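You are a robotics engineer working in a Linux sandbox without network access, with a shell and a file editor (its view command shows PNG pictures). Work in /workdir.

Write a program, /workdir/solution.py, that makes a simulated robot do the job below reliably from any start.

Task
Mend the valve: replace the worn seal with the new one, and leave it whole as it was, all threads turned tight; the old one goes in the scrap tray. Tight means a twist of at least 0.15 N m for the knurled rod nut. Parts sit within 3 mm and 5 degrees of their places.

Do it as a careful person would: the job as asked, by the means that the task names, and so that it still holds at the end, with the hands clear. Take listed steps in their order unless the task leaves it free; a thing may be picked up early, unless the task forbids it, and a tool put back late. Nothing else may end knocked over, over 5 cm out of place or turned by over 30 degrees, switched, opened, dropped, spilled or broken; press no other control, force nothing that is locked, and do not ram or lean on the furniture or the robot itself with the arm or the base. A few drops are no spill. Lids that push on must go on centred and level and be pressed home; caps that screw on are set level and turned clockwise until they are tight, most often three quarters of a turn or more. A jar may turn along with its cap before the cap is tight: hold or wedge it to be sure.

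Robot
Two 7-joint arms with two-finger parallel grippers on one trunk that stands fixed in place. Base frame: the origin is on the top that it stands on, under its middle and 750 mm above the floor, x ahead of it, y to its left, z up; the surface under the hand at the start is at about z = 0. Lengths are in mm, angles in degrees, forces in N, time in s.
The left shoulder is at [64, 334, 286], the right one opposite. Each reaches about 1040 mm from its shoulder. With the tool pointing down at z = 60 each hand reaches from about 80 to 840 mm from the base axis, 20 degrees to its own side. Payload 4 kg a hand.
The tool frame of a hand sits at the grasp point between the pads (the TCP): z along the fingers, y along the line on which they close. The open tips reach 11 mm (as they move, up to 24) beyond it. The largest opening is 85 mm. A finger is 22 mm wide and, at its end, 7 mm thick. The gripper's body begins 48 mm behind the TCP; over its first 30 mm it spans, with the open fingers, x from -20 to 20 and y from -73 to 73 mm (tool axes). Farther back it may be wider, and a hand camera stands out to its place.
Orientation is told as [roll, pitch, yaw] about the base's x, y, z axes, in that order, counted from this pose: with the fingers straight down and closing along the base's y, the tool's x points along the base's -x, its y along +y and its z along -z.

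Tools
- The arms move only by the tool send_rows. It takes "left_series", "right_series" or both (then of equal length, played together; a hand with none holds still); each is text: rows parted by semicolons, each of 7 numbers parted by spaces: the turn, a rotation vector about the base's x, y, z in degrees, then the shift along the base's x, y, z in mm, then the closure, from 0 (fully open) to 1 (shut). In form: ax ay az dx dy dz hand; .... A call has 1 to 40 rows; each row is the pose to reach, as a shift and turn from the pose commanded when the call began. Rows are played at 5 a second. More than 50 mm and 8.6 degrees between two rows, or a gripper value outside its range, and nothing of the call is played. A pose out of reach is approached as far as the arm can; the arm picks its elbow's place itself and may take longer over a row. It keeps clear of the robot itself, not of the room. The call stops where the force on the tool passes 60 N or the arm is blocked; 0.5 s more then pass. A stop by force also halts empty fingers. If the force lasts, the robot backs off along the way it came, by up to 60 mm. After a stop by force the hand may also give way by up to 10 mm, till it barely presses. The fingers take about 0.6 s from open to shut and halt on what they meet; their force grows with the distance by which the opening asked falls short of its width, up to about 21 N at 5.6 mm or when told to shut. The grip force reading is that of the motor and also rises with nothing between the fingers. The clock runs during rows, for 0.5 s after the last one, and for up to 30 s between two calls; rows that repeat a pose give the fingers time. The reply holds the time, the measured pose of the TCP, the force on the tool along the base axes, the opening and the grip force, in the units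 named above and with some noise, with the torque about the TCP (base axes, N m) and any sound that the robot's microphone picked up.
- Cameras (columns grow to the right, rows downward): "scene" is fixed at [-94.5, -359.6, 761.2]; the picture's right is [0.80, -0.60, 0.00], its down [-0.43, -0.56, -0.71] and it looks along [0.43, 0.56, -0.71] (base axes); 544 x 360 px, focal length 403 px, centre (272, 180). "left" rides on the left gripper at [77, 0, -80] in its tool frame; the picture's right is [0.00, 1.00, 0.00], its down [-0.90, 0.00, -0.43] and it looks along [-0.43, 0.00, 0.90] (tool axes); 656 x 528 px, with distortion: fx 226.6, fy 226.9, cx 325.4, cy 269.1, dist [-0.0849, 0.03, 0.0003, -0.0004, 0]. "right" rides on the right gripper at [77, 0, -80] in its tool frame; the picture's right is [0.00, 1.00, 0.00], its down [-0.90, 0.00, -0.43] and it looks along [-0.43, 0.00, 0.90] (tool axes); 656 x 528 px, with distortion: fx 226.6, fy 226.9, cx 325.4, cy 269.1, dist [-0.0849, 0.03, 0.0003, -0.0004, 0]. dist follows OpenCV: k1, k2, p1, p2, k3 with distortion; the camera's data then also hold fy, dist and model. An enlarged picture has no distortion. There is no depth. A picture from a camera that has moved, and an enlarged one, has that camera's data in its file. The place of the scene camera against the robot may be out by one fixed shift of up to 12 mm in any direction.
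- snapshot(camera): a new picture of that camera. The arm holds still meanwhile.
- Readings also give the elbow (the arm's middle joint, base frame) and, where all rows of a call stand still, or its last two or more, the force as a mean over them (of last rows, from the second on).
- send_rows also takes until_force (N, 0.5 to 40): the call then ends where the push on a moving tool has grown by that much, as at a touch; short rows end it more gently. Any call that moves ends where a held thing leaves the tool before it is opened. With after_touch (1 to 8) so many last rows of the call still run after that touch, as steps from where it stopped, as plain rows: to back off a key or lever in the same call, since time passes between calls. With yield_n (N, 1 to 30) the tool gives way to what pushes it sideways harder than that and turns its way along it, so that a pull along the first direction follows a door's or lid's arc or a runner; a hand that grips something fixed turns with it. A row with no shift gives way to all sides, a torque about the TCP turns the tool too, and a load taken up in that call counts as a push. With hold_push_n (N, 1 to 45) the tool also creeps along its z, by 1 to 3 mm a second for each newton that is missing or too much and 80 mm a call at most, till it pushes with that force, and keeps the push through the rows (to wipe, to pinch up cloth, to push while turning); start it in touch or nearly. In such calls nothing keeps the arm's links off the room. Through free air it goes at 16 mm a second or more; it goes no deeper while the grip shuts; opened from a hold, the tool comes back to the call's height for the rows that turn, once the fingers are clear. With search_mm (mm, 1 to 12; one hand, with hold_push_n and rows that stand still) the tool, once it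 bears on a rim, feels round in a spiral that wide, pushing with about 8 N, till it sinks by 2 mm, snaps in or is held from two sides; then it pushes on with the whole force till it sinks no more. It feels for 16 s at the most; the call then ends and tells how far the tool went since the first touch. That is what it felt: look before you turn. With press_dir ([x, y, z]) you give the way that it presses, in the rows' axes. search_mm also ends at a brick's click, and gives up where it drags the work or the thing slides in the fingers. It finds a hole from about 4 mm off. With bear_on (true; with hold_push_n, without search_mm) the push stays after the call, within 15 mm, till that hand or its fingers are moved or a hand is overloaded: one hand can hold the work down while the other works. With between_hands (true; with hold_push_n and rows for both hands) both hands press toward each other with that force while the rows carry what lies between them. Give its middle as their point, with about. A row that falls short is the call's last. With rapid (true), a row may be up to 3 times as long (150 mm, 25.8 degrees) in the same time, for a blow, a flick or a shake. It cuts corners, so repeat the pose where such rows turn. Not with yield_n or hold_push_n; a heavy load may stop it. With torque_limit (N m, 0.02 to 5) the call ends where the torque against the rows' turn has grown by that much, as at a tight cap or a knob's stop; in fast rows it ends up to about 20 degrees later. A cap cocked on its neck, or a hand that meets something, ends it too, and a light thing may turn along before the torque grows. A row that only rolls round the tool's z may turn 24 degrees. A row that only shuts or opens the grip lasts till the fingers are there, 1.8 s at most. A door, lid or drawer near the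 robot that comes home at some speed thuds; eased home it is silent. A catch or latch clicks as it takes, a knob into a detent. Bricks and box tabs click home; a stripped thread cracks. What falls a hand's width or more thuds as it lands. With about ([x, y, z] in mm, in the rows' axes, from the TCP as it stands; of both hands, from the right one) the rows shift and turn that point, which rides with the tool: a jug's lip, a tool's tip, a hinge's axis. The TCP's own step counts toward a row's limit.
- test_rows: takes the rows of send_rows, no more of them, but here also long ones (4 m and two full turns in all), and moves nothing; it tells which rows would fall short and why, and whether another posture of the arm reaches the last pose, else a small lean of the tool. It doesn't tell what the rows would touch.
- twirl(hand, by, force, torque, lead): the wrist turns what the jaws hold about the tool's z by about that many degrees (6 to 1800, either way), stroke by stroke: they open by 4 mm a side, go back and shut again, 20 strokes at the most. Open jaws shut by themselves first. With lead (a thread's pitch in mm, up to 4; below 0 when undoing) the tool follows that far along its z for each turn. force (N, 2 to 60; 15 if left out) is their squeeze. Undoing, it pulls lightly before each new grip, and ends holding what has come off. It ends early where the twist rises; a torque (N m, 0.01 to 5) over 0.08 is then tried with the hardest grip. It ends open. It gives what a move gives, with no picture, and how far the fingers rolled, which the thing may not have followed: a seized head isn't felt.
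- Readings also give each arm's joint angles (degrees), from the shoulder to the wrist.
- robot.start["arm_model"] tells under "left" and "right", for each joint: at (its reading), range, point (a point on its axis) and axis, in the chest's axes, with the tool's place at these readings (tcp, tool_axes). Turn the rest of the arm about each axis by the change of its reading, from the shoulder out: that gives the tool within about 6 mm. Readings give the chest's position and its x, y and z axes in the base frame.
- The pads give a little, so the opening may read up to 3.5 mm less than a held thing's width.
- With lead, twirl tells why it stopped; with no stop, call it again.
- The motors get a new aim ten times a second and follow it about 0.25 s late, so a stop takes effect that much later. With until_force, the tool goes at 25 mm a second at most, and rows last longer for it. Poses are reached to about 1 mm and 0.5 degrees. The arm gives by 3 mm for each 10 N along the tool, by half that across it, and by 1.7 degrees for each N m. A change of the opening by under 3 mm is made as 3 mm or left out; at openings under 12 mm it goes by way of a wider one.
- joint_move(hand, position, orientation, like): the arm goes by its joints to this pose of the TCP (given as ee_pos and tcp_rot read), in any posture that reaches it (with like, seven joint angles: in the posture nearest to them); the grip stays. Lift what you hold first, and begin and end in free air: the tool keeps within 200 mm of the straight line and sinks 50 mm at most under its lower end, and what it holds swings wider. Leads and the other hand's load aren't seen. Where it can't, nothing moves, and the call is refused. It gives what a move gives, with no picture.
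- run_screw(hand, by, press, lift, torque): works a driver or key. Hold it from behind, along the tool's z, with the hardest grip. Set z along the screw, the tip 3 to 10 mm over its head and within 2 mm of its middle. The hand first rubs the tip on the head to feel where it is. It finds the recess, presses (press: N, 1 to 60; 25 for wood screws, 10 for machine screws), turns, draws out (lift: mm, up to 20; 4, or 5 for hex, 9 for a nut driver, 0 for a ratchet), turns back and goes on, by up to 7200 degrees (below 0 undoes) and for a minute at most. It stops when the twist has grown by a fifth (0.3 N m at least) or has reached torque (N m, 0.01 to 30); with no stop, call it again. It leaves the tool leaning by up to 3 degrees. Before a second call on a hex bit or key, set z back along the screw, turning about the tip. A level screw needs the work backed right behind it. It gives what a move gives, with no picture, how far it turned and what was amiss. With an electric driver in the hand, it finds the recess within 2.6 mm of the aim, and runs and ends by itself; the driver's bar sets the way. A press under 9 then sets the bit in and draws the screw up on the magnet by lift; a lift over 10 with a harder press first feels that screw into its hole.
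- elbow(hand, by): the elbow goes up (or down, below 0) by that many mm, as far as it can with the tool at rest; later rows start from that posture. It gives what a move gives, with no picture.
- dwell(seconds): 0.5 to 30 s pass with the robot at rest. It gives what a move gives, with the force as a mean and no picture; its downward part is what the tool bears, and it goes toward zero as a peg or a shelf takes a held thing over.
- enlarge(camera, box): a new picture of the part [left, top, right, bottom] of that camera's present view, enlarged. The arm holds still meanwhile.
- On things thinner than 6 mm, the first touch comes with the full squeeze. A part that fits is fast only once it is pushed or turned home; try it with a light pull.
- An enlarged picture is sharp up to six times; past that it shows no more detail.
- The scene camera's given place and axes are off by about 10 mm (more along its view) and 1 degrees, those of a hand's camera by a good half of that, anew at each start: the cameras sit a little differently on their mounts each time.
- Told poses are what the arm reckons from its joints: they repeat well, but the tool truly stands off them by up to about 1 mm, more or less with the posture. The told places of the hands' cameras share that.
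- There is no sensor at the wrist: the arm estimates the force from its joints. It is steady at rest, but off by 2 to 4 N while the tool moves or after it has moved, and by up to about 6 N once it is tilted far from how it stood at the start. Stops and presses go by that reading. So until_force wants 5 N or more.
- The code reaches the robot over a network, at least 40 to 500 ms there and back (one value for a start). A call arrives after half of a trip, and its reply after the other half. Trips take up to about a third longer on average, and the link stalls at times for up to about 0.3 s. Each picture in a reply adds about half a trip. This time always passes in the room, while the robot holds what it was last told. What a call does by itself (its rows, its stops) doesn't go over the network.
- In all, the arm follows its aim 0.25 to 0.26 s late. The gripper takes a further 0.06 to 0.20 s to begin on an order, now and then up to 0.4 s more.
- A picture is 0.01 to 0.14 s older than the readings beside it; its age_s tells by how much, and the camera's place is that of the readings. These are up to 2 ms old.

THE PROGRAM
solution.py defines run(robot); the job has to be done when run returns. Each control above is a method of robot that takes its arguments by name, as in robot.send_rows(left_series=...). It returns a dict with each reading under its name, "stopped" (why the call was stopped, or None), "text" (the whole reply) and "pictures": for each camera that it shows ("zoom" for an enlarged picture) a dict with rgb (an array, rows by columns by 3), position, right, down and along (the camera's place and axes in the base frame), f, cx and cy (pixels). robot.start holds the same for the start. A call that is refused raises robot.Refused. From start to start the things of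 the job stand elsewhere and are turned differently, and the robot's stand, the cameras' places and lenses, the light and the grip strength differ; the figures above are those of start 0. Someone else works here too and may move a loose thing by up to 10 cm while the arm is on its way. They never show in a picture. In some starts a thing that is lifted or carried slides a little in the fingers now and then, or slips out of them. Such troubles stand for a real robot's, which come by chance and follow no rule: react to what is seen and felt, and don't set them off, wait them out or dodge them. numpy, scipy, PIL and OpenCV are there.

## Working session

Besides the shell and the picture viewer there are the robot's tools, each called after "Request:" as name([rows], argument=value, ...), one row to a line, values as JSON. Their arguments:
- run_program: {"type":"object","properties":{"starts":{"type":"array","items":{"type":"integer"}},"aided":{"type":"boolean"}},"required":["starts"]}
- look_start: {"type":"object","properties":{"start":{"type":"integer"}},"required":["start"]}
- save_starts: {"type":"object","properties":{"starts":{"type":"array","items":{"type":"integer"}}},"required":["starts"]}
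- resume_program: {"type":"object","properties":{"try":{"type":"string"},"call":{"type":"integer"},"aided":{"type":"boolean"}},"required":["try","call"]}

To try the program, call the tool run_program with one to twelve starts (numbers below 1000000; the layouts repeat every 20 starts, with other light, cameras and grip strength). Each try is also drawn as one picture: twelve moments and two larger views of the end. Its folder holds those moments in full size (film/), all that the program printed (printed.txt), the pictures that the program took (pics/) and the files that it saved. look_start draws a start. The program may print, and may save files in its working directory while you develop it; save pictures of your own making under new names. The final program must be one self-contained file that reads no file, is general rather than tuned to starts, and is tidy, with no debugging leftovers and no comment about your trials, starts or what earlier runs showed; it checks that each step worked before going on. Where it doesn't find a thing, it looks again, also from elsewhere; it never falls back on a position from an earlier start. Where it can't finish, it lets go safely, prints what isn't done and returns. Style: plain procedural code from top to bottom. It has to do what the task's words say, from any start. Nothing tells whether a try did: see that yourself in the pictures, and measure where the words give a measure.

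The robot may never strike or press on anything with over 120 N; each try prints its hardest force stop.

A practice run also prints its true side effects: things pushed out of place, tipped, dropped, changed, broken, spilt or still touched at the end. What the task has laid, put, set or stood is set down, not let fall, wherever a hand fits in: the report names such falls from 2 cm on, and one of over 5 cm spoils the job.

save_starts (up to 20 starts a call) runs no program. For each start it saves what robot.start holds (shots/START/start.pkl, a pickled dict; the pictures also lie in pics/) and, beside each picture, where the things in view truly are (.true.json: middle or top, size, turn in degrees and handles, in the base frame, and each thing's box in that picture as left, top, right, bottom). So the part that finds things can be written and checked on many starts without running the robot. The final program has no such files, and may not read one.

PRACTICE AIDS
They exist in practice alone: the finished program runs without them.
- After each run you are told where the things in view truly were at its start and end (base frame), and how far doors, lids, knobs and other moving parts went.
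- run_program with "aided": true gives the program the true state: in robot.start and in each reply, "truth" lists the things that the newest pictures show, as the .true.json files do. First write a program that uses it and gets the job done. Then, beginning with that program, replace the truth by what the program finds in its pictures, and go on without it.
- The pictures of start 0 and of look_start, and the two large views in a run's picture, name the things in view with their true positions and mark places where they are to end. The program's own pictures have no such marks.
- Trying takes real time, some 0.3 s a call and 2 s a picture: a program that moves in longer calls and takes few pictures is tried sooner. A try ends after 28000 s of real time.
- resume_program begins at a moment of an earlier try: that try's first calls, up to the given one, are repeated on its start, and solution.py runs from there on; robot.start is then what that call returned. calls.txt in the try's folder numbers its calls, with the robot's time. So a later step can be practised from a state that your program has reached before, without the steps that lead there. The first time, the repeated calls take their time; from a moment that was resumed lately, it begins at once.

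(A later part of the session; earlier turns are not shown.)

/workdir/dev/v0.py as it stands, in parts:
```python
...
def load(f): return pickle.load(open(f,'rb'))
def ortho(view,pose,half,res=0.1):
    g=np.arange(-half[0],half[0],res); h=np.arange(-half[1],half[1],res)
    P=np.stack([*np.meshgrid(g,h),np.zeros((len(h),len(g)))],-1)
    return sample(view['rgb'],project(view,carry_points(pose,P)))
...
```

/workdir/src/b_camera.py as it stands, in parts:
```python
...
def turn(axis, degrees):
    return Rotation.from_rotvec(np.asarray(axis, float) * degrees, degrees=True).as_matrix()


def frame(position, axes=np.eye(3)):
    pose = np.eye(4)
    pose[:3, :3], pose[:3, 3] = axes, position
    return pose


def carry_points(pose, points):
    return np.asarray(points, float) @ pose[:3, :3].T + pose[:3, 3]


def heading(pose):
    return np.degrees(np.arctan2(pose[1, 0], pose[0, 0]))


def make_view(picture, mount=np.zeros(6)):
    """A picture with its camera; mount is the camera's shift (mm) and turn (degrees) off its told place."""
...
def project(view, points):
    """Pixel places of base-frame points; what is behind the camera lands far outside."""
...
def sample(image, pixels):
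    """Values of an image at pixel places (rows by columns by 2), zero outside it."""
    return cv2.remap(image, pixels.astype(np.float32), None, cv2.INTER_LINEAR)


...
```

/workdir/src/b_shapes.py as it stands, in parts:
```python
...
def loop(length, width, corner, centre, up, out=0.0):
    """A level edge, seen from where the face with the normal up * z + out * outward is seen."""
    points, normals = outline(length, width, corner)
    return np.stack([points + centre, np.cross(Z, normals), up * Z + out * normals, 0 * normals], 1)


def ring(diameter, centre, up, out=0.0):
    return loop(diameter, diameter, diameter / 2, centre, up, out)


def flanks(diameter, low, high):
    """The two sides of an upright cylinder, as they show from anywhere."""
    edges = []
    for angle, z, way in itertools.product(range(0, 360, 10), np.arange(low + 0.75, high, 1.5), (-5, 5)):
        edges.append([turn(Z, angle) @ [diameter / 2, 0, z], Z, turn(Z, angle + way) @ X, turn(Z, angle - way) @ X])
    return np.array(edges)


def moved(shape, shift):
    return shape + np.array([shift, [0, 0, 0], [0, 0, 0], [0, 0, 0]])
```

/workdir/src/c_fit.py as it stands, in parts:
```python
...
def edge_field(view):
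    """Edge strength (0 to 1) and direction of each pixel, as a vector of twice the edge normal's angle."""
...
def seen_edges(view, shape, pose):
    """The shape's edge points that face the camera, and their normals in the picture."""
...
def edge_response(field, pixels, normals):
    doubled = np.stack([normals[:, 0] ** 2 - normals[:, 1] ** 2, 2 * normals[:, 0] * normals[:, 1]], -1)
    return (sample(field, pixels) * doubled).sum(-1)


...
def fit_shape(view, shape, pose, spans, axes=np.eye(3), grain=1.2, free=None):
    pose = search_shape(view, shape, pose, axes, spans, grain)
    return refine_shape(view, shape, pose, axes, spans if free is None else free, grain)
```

View /tmp/m.png

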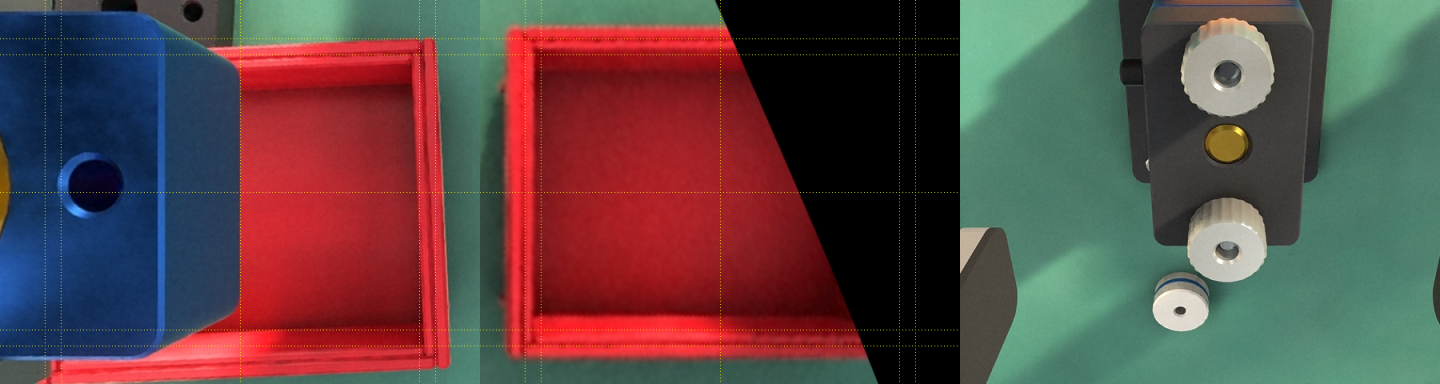

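```bash
cd /workdir
python3 dev/t1.py | grep -v peaks | grep '^\[' | awk 'NR%3==1' | head; cat > /tmp/a.py <<'E'
exec(open('/workdir/dev/v0.py').read())
for s,c,a in((1,[240,-118],-69),(2,[581,204],45),(3,[182,-119],-89),(4,[170,-230],-80)):
  for f in ['006','009','011','013']:
    v=make_view(load(f'runs/009_start{s}/{f}_survey.pkl')['pic'])
    im=ortho(v,frame([*c,40]),(130,130),1.0)
    hsv=cv2.cvtColor(im.astype(np.float32)/255,cv2.COLOR_RGB2HSV)
    m=(((hsv[...,0]>335)|(hsv[...,0]<12))&(hsv[...,1]>.5)).astype(np.uint8)
    n,l,st,ce=cv2.connectedComponentsWithStats(m)
    if n>1:
        k=1+st[1:,4].argmax(); r=cv2.minAreaRect(np.argwhere(l==k)[:,::-1].astype(np.float32))
        print(s,f,v['pose'][:2,3].round(),(np.array(r[0])-130+c).round(),np.round(r[1]),round(r[2]))
E
python3 /tmp/a.py
```

```text
[ 4.550e+00 -7.900e-01 -7.440e+00 -1.100e-01  4.800e-01  1.700e-01
[ 0.05  0.01 -0.05  0.   -0.19  0.01 -0.03  0.02 -0.04  0.08 -0.04  0.11
[ 1.4800e+00  2.7500e+00 -7.5300e+00 -2.6000e-01 -2.4000e-01 -1.1000e-01
1 006 [476. 293.] [254. -91.] [120. 140.] 22
1 009 [561. -47.] [ 258. -108.] [118. 128.] 22
1 011 [ 310. -251.] [ 248. -115.] [104. 131.] 22
1 013 [235.  -8.] [ 247. -108.] [104. 130.] 21
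2 006 [477. 294.] [578. 200.] [128. 105.] 45
2 009 [562. -45.] [575. 188.] [132. 106.] 45
2 011 [ 310. -250.] [553. 176.] [152. 104.] 45
2 013 [236.  -7.] [556. 191.] [145. 103.] 45
3 006 [477. 294.] [ 188. -111.] [120. 153.] 1
3 009 [561. -46.] [ 190. -120.] [125. 131.] 1
3 011 [ 309. -250.] [ 180. -121.] [107. 132.] 2
3 013 [235.  -8.] [ 178. -119.] [106. 133.] 1
4 006 [477. 293.] [ 163. -176.] [134. 140.] 27
4 009 [562. -47.] [ 164. -189.] [127. 127.] 28
4 011 [ 310. -251.] [ 148. -197.] [104. 129.] 28
4 013 [236.  -9.] [ 149. -190.] [108. 129.] 28
```

```bash
cd /workdir; cat > src/a_head.py <<'E'
"""Mends the valve: takes it apart, scraps the worn seal, fits the new one and builds the valve up again.

Lengths are in mm and angles in degrees. A pose is a 4 x 4 matrix in the base frame. A hand's pose has z up and
its fingers closing along y; a thing's pose lies in the middle of its underside, with x along its length.
"""
import itertools
from types import SimpleNamespace

import cv2
import numpy as np
from scipy import ndimage
from scipy.optimize import least_squares
from scipy.spatial.transform import Rotation

X, Y, Z = np.eye(3)
HANDS = ("left", "right")
REACH = (255.0, 690.0)      # from the shoulder, with the fingers pointing down
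TWIST = 120.0               # how far the wrist turns either way from its middle
HIGH = 400.0                # a hand at this height is above everything on the table
LOOK = 150.0                # height from which a thing is measured before it is gripped
ROD_TOP, THREAD, PITCH = 100.0, 6.0, 1.0
CELL = 10.0                 # of the room's height map
AREA = (0.0, 780.0, -560.0, 560.0)

COLOURS = {                 # ranges of hue, saturation and value
    "mat": ((120, 188), (0.24, 0.6), (0.08, 1)),
    "white": ((0, 360), (0, 0.24), (0.3, 1)),
    "dark": ((0, 360), (0, 0.35), (0, 0.45)),
    "brass": ((34, 75), (0.45, 1), (0.1, 1)),
    "brown": ((8, 42), (0.35, 1), (0.1, 1)),
    "blue": ((195, 245), (0.5, 1), (0.1, 1)),
    "red": ((335, 372), (0.5, 1), (0.15, 1)),
}


class Mishap(Exception):
    """A step did not work."""


E
cat >> src/b_camera.py <<'E'


def coloured(view, colour):
    """1 where the picture has that colour, else 0."""
    hue, saturation, value = cv2.split(cv2.cvtColor(cv2.GaussianBlur(view["rgb"], (0, 0), 0.7) / np.float32(255),
                                                    cv2.COLOR_RGB2HSV))
    hues, saturations, values = COLOURS[colour]
    return (((hue - hues[0]) % 360 <= hues[1] - hues[0]) & (saturation >= saturations[0])
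            & (saturation <= saturations[1]) & (value >= values[0]) & (value <= values[1])).astype(np.float32)
E
python3 - <<'E'
p='/workdir/src/b_camera.py'; s=open(p).read()
s=s.replace('''def carry_points''','''def upright(position, yaw):
    return frame(position, turn(Z, yaw))


def at_height(pose, z):
    return frame([*pose[:2, 3], z], pose[:3, :3])


def carry_points''')
open(p,'w').write(s)
E
cat > src/d_things.py <<'E'
def hole(diameter, centre):
    return np.vstack([ring(diameter + 1.8, centre, 1), ring(diameter, centre - 0.9 * Z, 1, -1)])


def drum(diameter, low, high, chamfer):
    return np.vstack([ring(diameter - 2 * chamfer, high * Z, 1), ring(diameter, (high - chamfer) * Z, 1, 1),
                      flanks(diameter, low + chamfer, high - chamfer), ring(diameter, (low + chamfer) * Z, 0, 1)])


def block(height, bore):
    top = height * Z
    return np.vstack([loop(69, 43, 4, top, 1), loop(70, 44, 4.5, top - 0.5 * Z, 1, 1), loop(70, 44, 4.5, 0.5 * Z, 0, 1),
                      hole(bore, top), hole(6.5, top + 26 * X), hole(6.5, top - 26 * X)])


def thing(shape, colour, size, face, pinch=None, grasp=None, seat=None):
    """face: points that show its colour; pinch: its width in the fingers; grasp: the TCP's height over its
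    underside; seat: its place in the valve."""
    return SimpleNamespace(shape=shape, colour=colour, size=np.array(size, float), face=face[:, 0], pinch=pinch,
                           grasp=grasp, seat=seat, round=size[0] == size[1])


NUT = np.vstack([drum(21.8, 0, 14, 0.6), hole(6.3, 14 * Z)])
NUT_TOP = np.vstack([ring(20.6, 14 * Z, 1), hole(6.3, 14 * Z)])
SEAL = np.vstack([drum(28, 0, 14, 0.7), hole(5.2, 14 * Z)])
PISTON = np.vstack([drum(30, 0, 9, 0.9), drum(12, 9, 29, 0.9)])
VALVE = np.vstack([moved(NUT_TOP, [26, 0, 90]), moved(NUT_TOP, [-26, 0, 90]), ring(10.2, 90 * Z, 1),
                   loop(69.5, 43.5, 4, 90 * Z, 1)])
THINGS = {
    "valve": thing(VALVE, "dark", (124, 80, 104), loop(30, 32, 8, 90 * Z, 1)),
    "tray": thing(loop(128, 102, 2, 40 * Z, 1), "red", (128, 102, 40), loop(90, 64, 8, 40 * Z, 1)),
    "first nut": thing(NUT, "white", (22, 22, 14), ring(15, 14 * Z, 1), 22, 27, (26, 0, 90)),
    "second nut": thing(NUT, "white", (22, 22, 14), ring(15, 14 * Z, 1), 22, 27, (-26, 0, 90)),
    "cover": thing(block(16, 12.6), "dark", (70, 44, 16), loop(40, 32, 8, 16 * Z, 1), 44, 27, (0, 0, 74)),
    "piston": thing(PISTON, "brass", (30, 30, 29), ring(20, 9 * Z, 1), 12, 40, (0, 0, 61)),
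    "barrel": thing(block(28, 30.5), "blue", (70, 44, 28), loop(40, 38, 8, 28 * Z, 1), 44, 32, (0, 0, 46)),
    "worn seal": thing(SEAL, "brown", (28, 28, 14), ring(18, 14 * Z, 1), 28, 30, (0, 0, 42)),
    "new seal": thing(SEAL, "white", (28, 28, 14), ring(18, 14 * Z, 1), 28, 30, (0, 0, 42)),
}
E
cat > src/e_room.py <<'E'
# ---------------------------------------------------------------- the room

def floor_points(spacing):
    xs, ys = np.arange(AREA[0], AREA[1] + 1, spacing), np.arange(AREA[2], AREA[3] + 1, spacing)
    return np.stack([*np.meshgrid(xs, ys, indexing="ij"), np.zeros((len(xs), len(ys)))], -1)


def covered(pose, length, width, margin=0.0):
    """The map's cells within margin of a rectangle."""
    outside = np.abs(carry_points(np.linalg.inv(upright(pose[:3, 3], heading(pose))), floor_points(CELL))[..., :2])
    return np.linalg.norm((outside - [length / 2, width / 2]).clip(0), axis=-1) <= margin


def map_room(job):
    """Heights of what stands on the table beside the job's own things: space is free where the mat shows through it."""
    floor, views = floor_points(CELL), survey_views(job)
    rooms = [cv2.distanceTransform(coloured(view, "mat").astype(np.uint8), cv2.DIST_L2, 3) for view in views]
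    solid = floor[..., 0] > 20
    solid &= ~covered(np.eye(4), 0, 0, 110)
    for hand in HANDS:
        solid &= ~covered(frame([*job.shoulder[hand], 0]), 0, 0, 90)
    for name, pose in job.where.items():
        solid &= ~covered(pose, *THINGS[name].size[:2], 15 + THINGS[name].size[2] / 4)
    job.room = np.zeros(solid.shape)
    for z in np.arange(12.0, 320.0, 14.0):
        for view, room in zip(views, rooms):
            depth = (floor + z * Z - view["pose"][:3, 3]) @ view["pose"][:3, 2]
            solid &= sample(room, project(view, floor + z * Z)) * depth / view["focal"][0] < 0.6 * CELL
        job.room[solid] = z + 14.0
        solid = ndimage.binary_dilation(solid, np.ones((3, 3)))
    if "valve" in job.where:
        away = np.linalg.norm(floor[..., :2] - job.where["valve"][:2, 3], axis=-1)
        job.room = np.minimum(job.room, 60 + 2 * (away - 110).clip(0))
    robot_parts = [(np.eye(4), 0, 0, 50, 100), (np.eye(4), 150, 56, 0, 135), (np.eye(4), 0, 0, 25, 700)]
    robot_parts += [(frame([*job.shoulder[hand], 0]), 0, 0, 55, 700) for hand in HANDS]
    for pose, length, width, margin, height in robot_parts:
        job.room = np.maximum(job.room, height * covered(pose, length, width, margin))


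def heights(job, without=None):
    """The room's map with the job's things where they are now."""
    tops = job.room
    for name, pose in job.where.items():
        if name == "valve":
            tops = np.maximum(tops, np.maximum(50 * covered(pose, 120, 76, 2), 104 * covered(pose, 74, 44, 2)))
        elif name != without:
            tops = np.maximum(tops, (pose[2, 3] + THINGS[name].size[2]) * covered(pose, *THINGS[name].size[:2], 2))
    return tops


def slopes(tops):
    """The map with a steep slope round everything, so that room to the side counts like room above."""
    away = np.linalg.norm(np.mgrid[-6:7, -6:7], axis=0) * CELL
    return ndimage.grey_dilation(np.where(tops > 0, tops, -100.0), structure=-4 * (away - CELL).clip(0), mode="nearest")


def hand_points(opening, held=None):
    """Points on the underside of a hand: finger tips, fingers, knuckles, camera, wrist and what it holds."""
    boxes = [(-11, 11, opening / 2 + 7, -24), (-14, 14, opening / 2 + 22, 0), (-20, 20, 73, 25),
             (-105, -40, 25, 58), (-45, 45, 45, 80)]
    if held:
        length, width = THINGS[held].size[:2]
        boxes.append((-length / 2, length / 2, width / 2, -THINGS[held].grasp))
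    return np.array([[x, y, z] for near, far, half, z in boxes
                     for x in np.linspace(near, far, 6) for y in np.linspace(-half, half, 9)])


def clearance(ground, pose, points):
    placed = carry_points(pose, points)
    cells = (placed[:, :2] - [AREA[0], AREA[2]]) / CELL
    return (placed[:, 2] - ndimage.map_coordinates(ground, cells.T, order=1, mode="nearest")).min()


def likely_places(views, name):
    """Places where the pictures agree on a patch of the thing's colour and size, the likeliest first."""
    item, spacing = THINGS[name], 4.0
    floor = floor_points(spacing)
    shown, seen = np.zeros((2, *floor.shape[:2]), np.float32)
    for view in views:
        pixels = project(view, floor + min(0.7 * item.size[2], 25.0) * Z)
        beside_fingers = np.ones(view["rgb"].shape[:2], np.float32)
        beside_fingers[int(1.12 * view["centre"][1]):] = 0
        weight = sample(beside_fingers, pixels)
        shown += weight * sample(coloured(view, item.colour), pixels)
        seen += weight
    share, radius = shown / (seen + 0.3), np.sqrt(item.size[0] * item.size[1]) / 2 / spacing
    score = ndimage.gaussian_filter(share, 0.5 * radius) - 1.3 * ndimage.gaussian_filter(share, 1.8 * radius)
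    peaks = (score == ndimage.maximum_filter(score, int(2 * radius) + 3)) & (score > 0.08)
    return floor[peaks][np.argsort(-score[peaks])]
E
cat > dev/v0.py <<'E'
import glob,pickle,sys,time
for f in sorted(glob.glob('/workdir/src/*.py')): exec(compile(open(f).read(),f,'exec'))
def load(f): return pickle.load(open(f,'rb'))
def ortho(view,pose,half,res=0.1):
    g=np.arange(-half[0],half[0],res); h=np.arange(-half[1],half[1],res)
    P=np.stack([*np.meshgrid(g,h),np.zeros((len(h),len(g)))],-1)
    return sample(view['rgb'],project(view,carry_points(pose,P)))
def overlay(view,shape,pose,col=(255,0,255),img=None):
    im=view['rgb'].copy() if img is None else img
    p,n=seen_edges(view,shape,pose)
    for u in project(view,p): cv2.circle(im,(int(u[0]*16),int(u[1]*16)),14,col,-1,cv2.LINE_AA,4)
    return im
def mosaic(ims,cols,f='/tmp/m.png',sc=1):
    h=max(i.shape[0] for i in ims); w=max(i.shape[1] for i in ims)
    W=np.zeros((h*((len(ims)+cols-1)//cols),w*cols,3),np.uint8)
    for k,i in enumerate(ims): W[h*(k//cols):h*(k//cols)+i.shape[0],w*(k%cols):w*(k%cols)+i.shape[1]]=i
    cv2.imwrite(f,cv2.resize(W,None,fx=sc,fy=sc,interpolation=cv2.INTER_AREA)[...,::-1])
def radial(view,pose,rs):
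    out=[]
    for r in rs:
        sh=ring(2*r,[0,0,0],1); p,n=seen_edges(view,sh,pose)
        out.append(edge_response(edge_field(view),project(view,p)[None],n).mean())
    return np.array(out)
def mapimg(t,sc=4):
    im=cv2.applyColorMap((np.sqrt(t.clip(0,320)/320)*255).astype(np.uint8),cv2.COLORMAP_TURBO)[::-1,::-1,::-1]
    return cv2.resize(im,None,fx=sc,fy=sc,interpolation=cv2.INTER_NEAREST)
E
cat > dev/t5.py <<'E'
exec(open('/workdir/dev/v0.py').read())
T={1:((240,72,-90),(148,147),(240,-118,-69)),2:((380.4,12.5,45),(230,-244),(581,204,45)),3:((190,72,-90),(75,95),(182,-119,-89)),4:((240,22,-90),(402,235),(150,-195,-62))}
ims=[]
for s,(v,se,t) in T.items():
    views=[make_view(load(f'runs/009_start{s}/{f}_survey.pkl')['pic']) for f in('004','006','009','011','013')]
    survey_views=lambda job:views
    for n,c in(('valve',v),('new seal',se),('tray',t)):
        t0=time.time(); L=likely_places(views,n); print(s,n,c,len(L),L[:4,:2].tolist(),round(time.time()-t0,2))
    job=SimpleNamespace(shoulder={'left':np.array([60,330]),'right':np.array([60,-330])},where={'valve':upright([*v[:2],0],v[2]),'tray':upright([*t[:2],0],t[2]),'new seal':frame([*se,0])})
    t0=time.time(); map_room(job); print(time.time()-t0)
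    ims.append(mapimg(heights(job)))
mosaic(ims,2)
E
python3 dev/t5.py
```

```text
1 valve (240, 72, -90) 10 [[0.0, 0.0], [248.0, 88.0], [780.0, 264.0], [780.0, -240.0]] 0.07
1 new seal (148, 147) 32 [[156.0, 152.0], [780.0, -4.0], [20.0, -40.0], [0.0, 52.0]] 0.05
1 tray (240, -118, -69) 1 [[248.0, -112.0]] 0.05
0.09905672073364258
2 valve (380.4, 12.5, 45) 14 [[0.0, -12.0], [380.0, -4.0], [312.0, -560.0], [84.0, 148.0]] 0.05
2 new seal (230, -244) 29 [[232.0, -248.0], [24.0, -44.0], [196.0, 560.0], [160.0, 0.0]] 0.05
2 tray (581, 204, 45) 1 [[576.0, 196.0]] 0.05
0.11572480201721191
3 valve (190, 72, -90) 14 [[76.0, -356.0], [764.0, -228.0], [780.0, -108.0], [12.0, 176.0]] 0.06
3 new seal (75, 95) 29 [[72.0, 96.0], [176.0, 60.0], [176.0, 124.0], [0.0, 44.0]] 0.04
3 tray (182, -119, -89) 1 [[180.0, -120.0]] 0.04
0.0851292610168457
4 valve (240, 22, -90) 10 [[0.0, -4.0], [780.0, 404.0], [256.0, 28.0], [560.0, -488.0]] 0.04
4 new seal (402, 235) 31 [[404.0, 232.0], [12.0, -48.0], [780.0, 400.0], [780.0, -268.0]] 0.03
4 tray (150, -195, -62) 1 [[148.0, -196.0]] 0.04
0.08559608459472656
```

View /tmp/m.png

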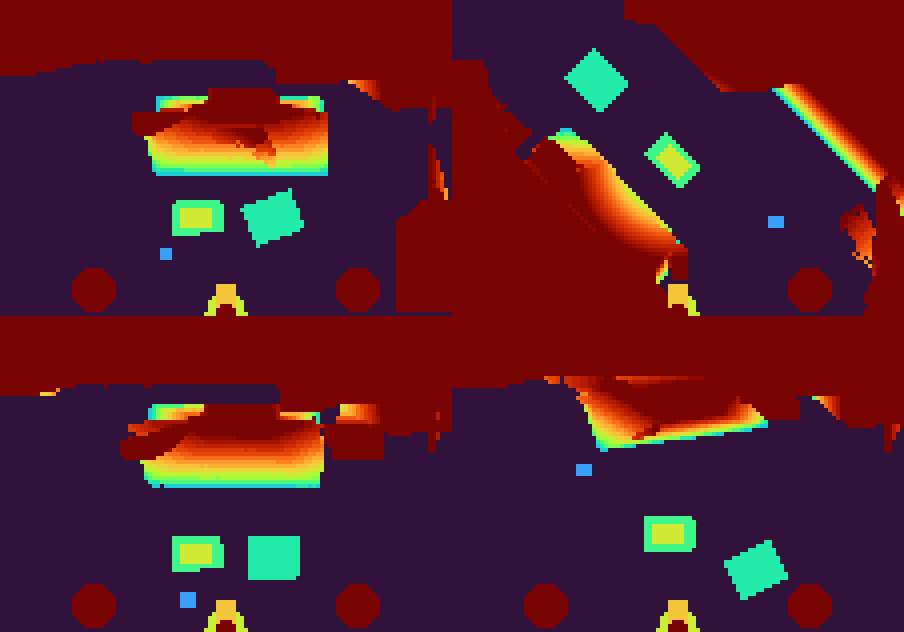

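```bash
cd /workdir; python3 - <<'E'
p='/workdir/src/e_room.py'; s=open(p).read()
a=s.index('def likely_places')
s=s[:a]+'''def likely_places(views, name):
    """Places where the pictures agree on a patch of the thing's colour and size with mat round it, likeliest first."""
    item, spacing = THINGS[name], 4.0
    floor = floor_points(spacing)
    shown, mat, seen = np.zeros((3, *floor.shape[:2]), np.float32)
    for view in views:
        pixels = project(view, floor + min(0.7 * item.size[2], 20.0) * Z)
        past_fingers = np.ones(view["rgb"].shape[:2], np.float32)
        past_fingers[int(1.12 * view["centre"][1]):] = 0
        shown += sample(past_fingers * coloured(view, item.colour), pixels)
        mat += sample(past_fingers * coloured(view, "mat"), pixels)
        seen += sample(past_fingers, pixels)
    radius = np.sqrt(item.size[0] * item.size[1]) / 2 / spacing
    core, whole, beside = (ndimage.gaussian_filter(layer / (seen + 0.3), width * radius, mode="constant")
                           for layer, width in ((shown, 0.5), (shown, 1.8), (mat, 1.8)))
    score = (core - whole) * (beside + 0.1)
    peaks = (score == ndimage.maximum_filter(score, int(2 * radius) + 3)) & (score > 0.03)
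    return floor[peaks][np.argsort(-score[peaks])]
'''
open(p,'w').write(s)
E
python3 dev/t5.py | grep -v '^0'; cat > dev/t6.py <<'E'
exec(open('/workdir/dev/v0.py').read())
import json
for n in range(20):
    T={}
    for f in glob.glob(f'/workdir/shots/{n}/pics/*.true.json'):
        d=json.load(open(f)); d=d if isinstance(d,list) else d.get('things',d)
        for t in d:
            if 'centre' in t: T[t['name']]=np.array(t['centre'])
    s=load(f'shots/{n}/start.pkl'); views=[make_view(s['pictures'][h]) for h in HANDS]; out=[]
    for k,m in(('valve','end cover'),('new seal','new seal'),('tray','scrap tray')):
        if m not in T: continue
        L=likely_places(views,k); d=np.linalg.norm(L[:,:2]-T[m][:2],axis=1) if len(L) else np.array([999])
        out.append((k,int(d.argmin()),len(L),round(d.min())))
    print(n,*out)
E
python3 dev/t6.py
```

```text
1 valve (240, 72, -90) 12 [[36.0, 0.0], [236.0, 92.0], [124.0, -308.0], [672.0, 492.0]] 0.07
1 new seal (148, 147) 65 [[156.0, 152.0], [656.0, 512.0], [24.0, -40.0], [700.0, 504.0]] 0.06
1 tray (240, -118, -69) 1 [[240.0, -116.0]] 0.06
2 valve (380.4, 12.5, 45) 15 [[384.0, -12.0], [28.0, -20.0], [340.0, -504.0], [732.0, -120.0]] 0.07
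2 new seal (230, -244) 49 [[232.0, -248.0], [28.0, -44.0], [160.0, -4.0], [460.0, 444.0]] 0.06
2 tray (581, 204, 45) 1 [[580.0, 200.0]] 0.07
3 valve (190, 72, -90) 14 [[80.0, -352.0], [220.0, 8.0], [44.0, 176.0], [628.0, 484.0]] 0.07
3 new seal (75, 95) 65 [[72.0, 96.0], [608.0, 496.0], [652.0, 492.0], [376.0, 184.0]] 0.06
3 tray (182, -119, -89) 1 [[180.0, -128.0]] 0.07
4 valve (240, 22, -90) 11 [[256.0, 28.0], [32.0, -8.0], [100.0, -320.0], [560.0, -480.0]] 0.06
4 new seal (402, 235) 57 [[404.0, 232.0], [516.0, -212.0], [16.0, -48.0], [464.0, 184.0]] 0.06
4 tray (150, -195, -62) 1 [[156.0, -200.0]] 0.07
0 ('valve', 0, 9, 29) ('new seal', 0, 42, 2) ('tray', 0, 1, 14)
1 ('valve', 0, 10, 36) ('new seal', 0, 28, 9) ('tray', 0, 1, 13)
2 ('valve', 0, 12, 6) ('new seal', 0, 33, 11) ('tray', 0, 1, 34)
3 ('valve', 0, 7, 15) ('new seal', 7, 28, 14) ('tray', 0, 1, 13)
4 ('valve', 0, 8, 13) ('new seal', 0, 20, 4)
5 ('valve', 0, 14, 20) ('new seal', 0, 27, 4) ('tray', 0, 1, 5)
6 ('valve', 0, 8, 16) ('new seal', 0, 27, 147) ('tray', 0, 1, 2)
7 ('valve', 0, 8, 18) ('new seal', 0, 34, 4) ('tray', 0, 1, 9)
8 ('valve', 0, 7, 25) ('new seal', 0, 33, 4) ('tray', 0, 1, 9)
9 ('valve', 0, 9, 25) ('new seal', 0, 28, 14) ('tray', 0, 1, 4)
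10 ('valve', 0, 8, 35) ('new seal', 9, 17, 89) ('tray', 0, 1, 27)
11 ('valve', 0, 8, 13) ('new seal', 0, 38, 4) ('tray', 0, 1, 10)
12 ('valve', 0, 5, 16) ('new seal', 0, 27, 13) ('tray', 0, 1, 9)
13 ('valve', 0, 8, 13) ('new seal', 0, 28, 9) ('tray', 0, 1, 16)
14 ('valve', 0, 11, 53) ('new seal', 0, 39, 10) ('tray', 0, 1, 13)
15 ('valve', 0, 9, 22) ('new seal', 0, 32, 9) ('tray', 0, 1, 22)
16 ('valve', 0, 7, 36) ('new seal', 8, 26, 189) ('tray', 0, 1, 30)
17 ('valve', 0, 5, 20) ('new seal', 0, 26, 3) ('tray', 0, 1, 10)
18 ('valve', 0, 9, 25) ('new seal', 0, 32, 1) ('tray', 0, 1, 23)
19 ('valve', 0, 7, 24) ('new seal', 0, 21, 6) ('tray', 0, 1, 7)
```

```bash
cd /workdir; sed -i 's/"dark": ((0, 360), (0, 0.35), (0, 0.45))/"dark": ((0, 360), (0, 0.24), (0, 0.45))/' src/a_head.py; python3 dev/t5.py | grep valve; python3 dev/t6.py | cut -c1-28 | paste - - - -; cat > /tmp/a.py <<'E'
exec(open('/workdir/dev/v0.py').read())
T={1:(240,72,-90),2:(380.4,12.5,45),3:(190,72,-90),4:(240,22,-90)}
for s,(x,y,a) in T.items():
  for f in ('015','017'):
    v=make_view(load(f'runs/009_start{s}/{f}_calib.pkl')['pic']); t=time.time()
    P,q=fit_shape(v,VALVE,upright([x+25,y-30,0],a+37),[50,50,0,0,0,90],grain=3,free=[1,1,1,0,0,1])
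    print(s,f,P[:3,3].round(1),round(heading(P),1),round(q,2),round(time.time()-t,2),sample(coloured(v,'dark'),project(v,carry_points(P,THINGS['valve'].face))[None]).mean())
E
python3 /tmp/a.py
```

```text
1 valve (240, 72, -90) 9 [[32.0, 0.0], [240.0, 88.0], [472.0, -168.0], [124.0, -304.0]] 0.12
2 valve (380.4, 12.5, 45) 10 [[384.0, -8.0], [28.0, -20.0], [344.0, -504.0], [732.0, -120.0]] 0.13
3 valve (190, 72, -90) 12 [[76.0, -332.0], [204.0, 88.0], [28.0, -4.0], [624.0, 488.0]] 0.11
4 valve (240, 22, -90) 10 [[256.0, 32.0], [28.0, -8.0], [96.0, -320.0], [536.0, -164.0]] 0.13
0 ('valve', 0, 3, 31) ('new 	1 ('valve', 0, 8, 40) ('new 	2 ('valve', 0, 8, 9) ('new s	3 ('valve', 0, 7, 10) ('new 
4 ('valve', 0, 5, 13) ('new 	5 ('valve', 0, 6, 15) ('new 	6 ('valve', 0, 7, 13) ('new 	7 ('valve', 0, 3, 11) ('new 
8 ('valve', 0, 5, 32) ('new 	9 ('valve', 0, 7, 27) ('new 	10 ('valve', 1, 8, 35) ('new	11 ('valve', 0, 6, 18) ('new
12 ('valve', 0, 4, 16) ('new	13 ('valve', 0, 5, 12) ('new	14 ('valve', 0, 8, 30) ('new	15 ('valve', 0, 7, 13) ('new
16 ('valve', 0, 4, 36) ('new	17 ('valve', 0, 3, 30) ('new	18 ('valve', 0, 6, 18) ('new	19 ('valve', 0, 4, 28) ('new
1 015 [244.2  77.6  -1.7] -89.4 0.94 4.02 0.87240475
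1 017 [242.9  78.1  -5.9] -89.3 0.92 4.16 0.8356164
2 015 [374.5   7.8  -8. ] 45.3 0.85 4.11 1.0
2 017 [373.8   9.8  -8.6] 45.2 0.86 4.33 1.0
3 015 [186.4  73.    2.5] -90.2 0.88 4.22 0.863308
3 017 [186.   75.8  -0.3] -90.4 0.84 4.39 0.82191783
4 015 [241.   20.8  -6.2] -89.6 0.92 4.02 0.89041096
4 017 [241.1  21.7  -7.6] -89.8 0.91 4.37 0.83944243
```

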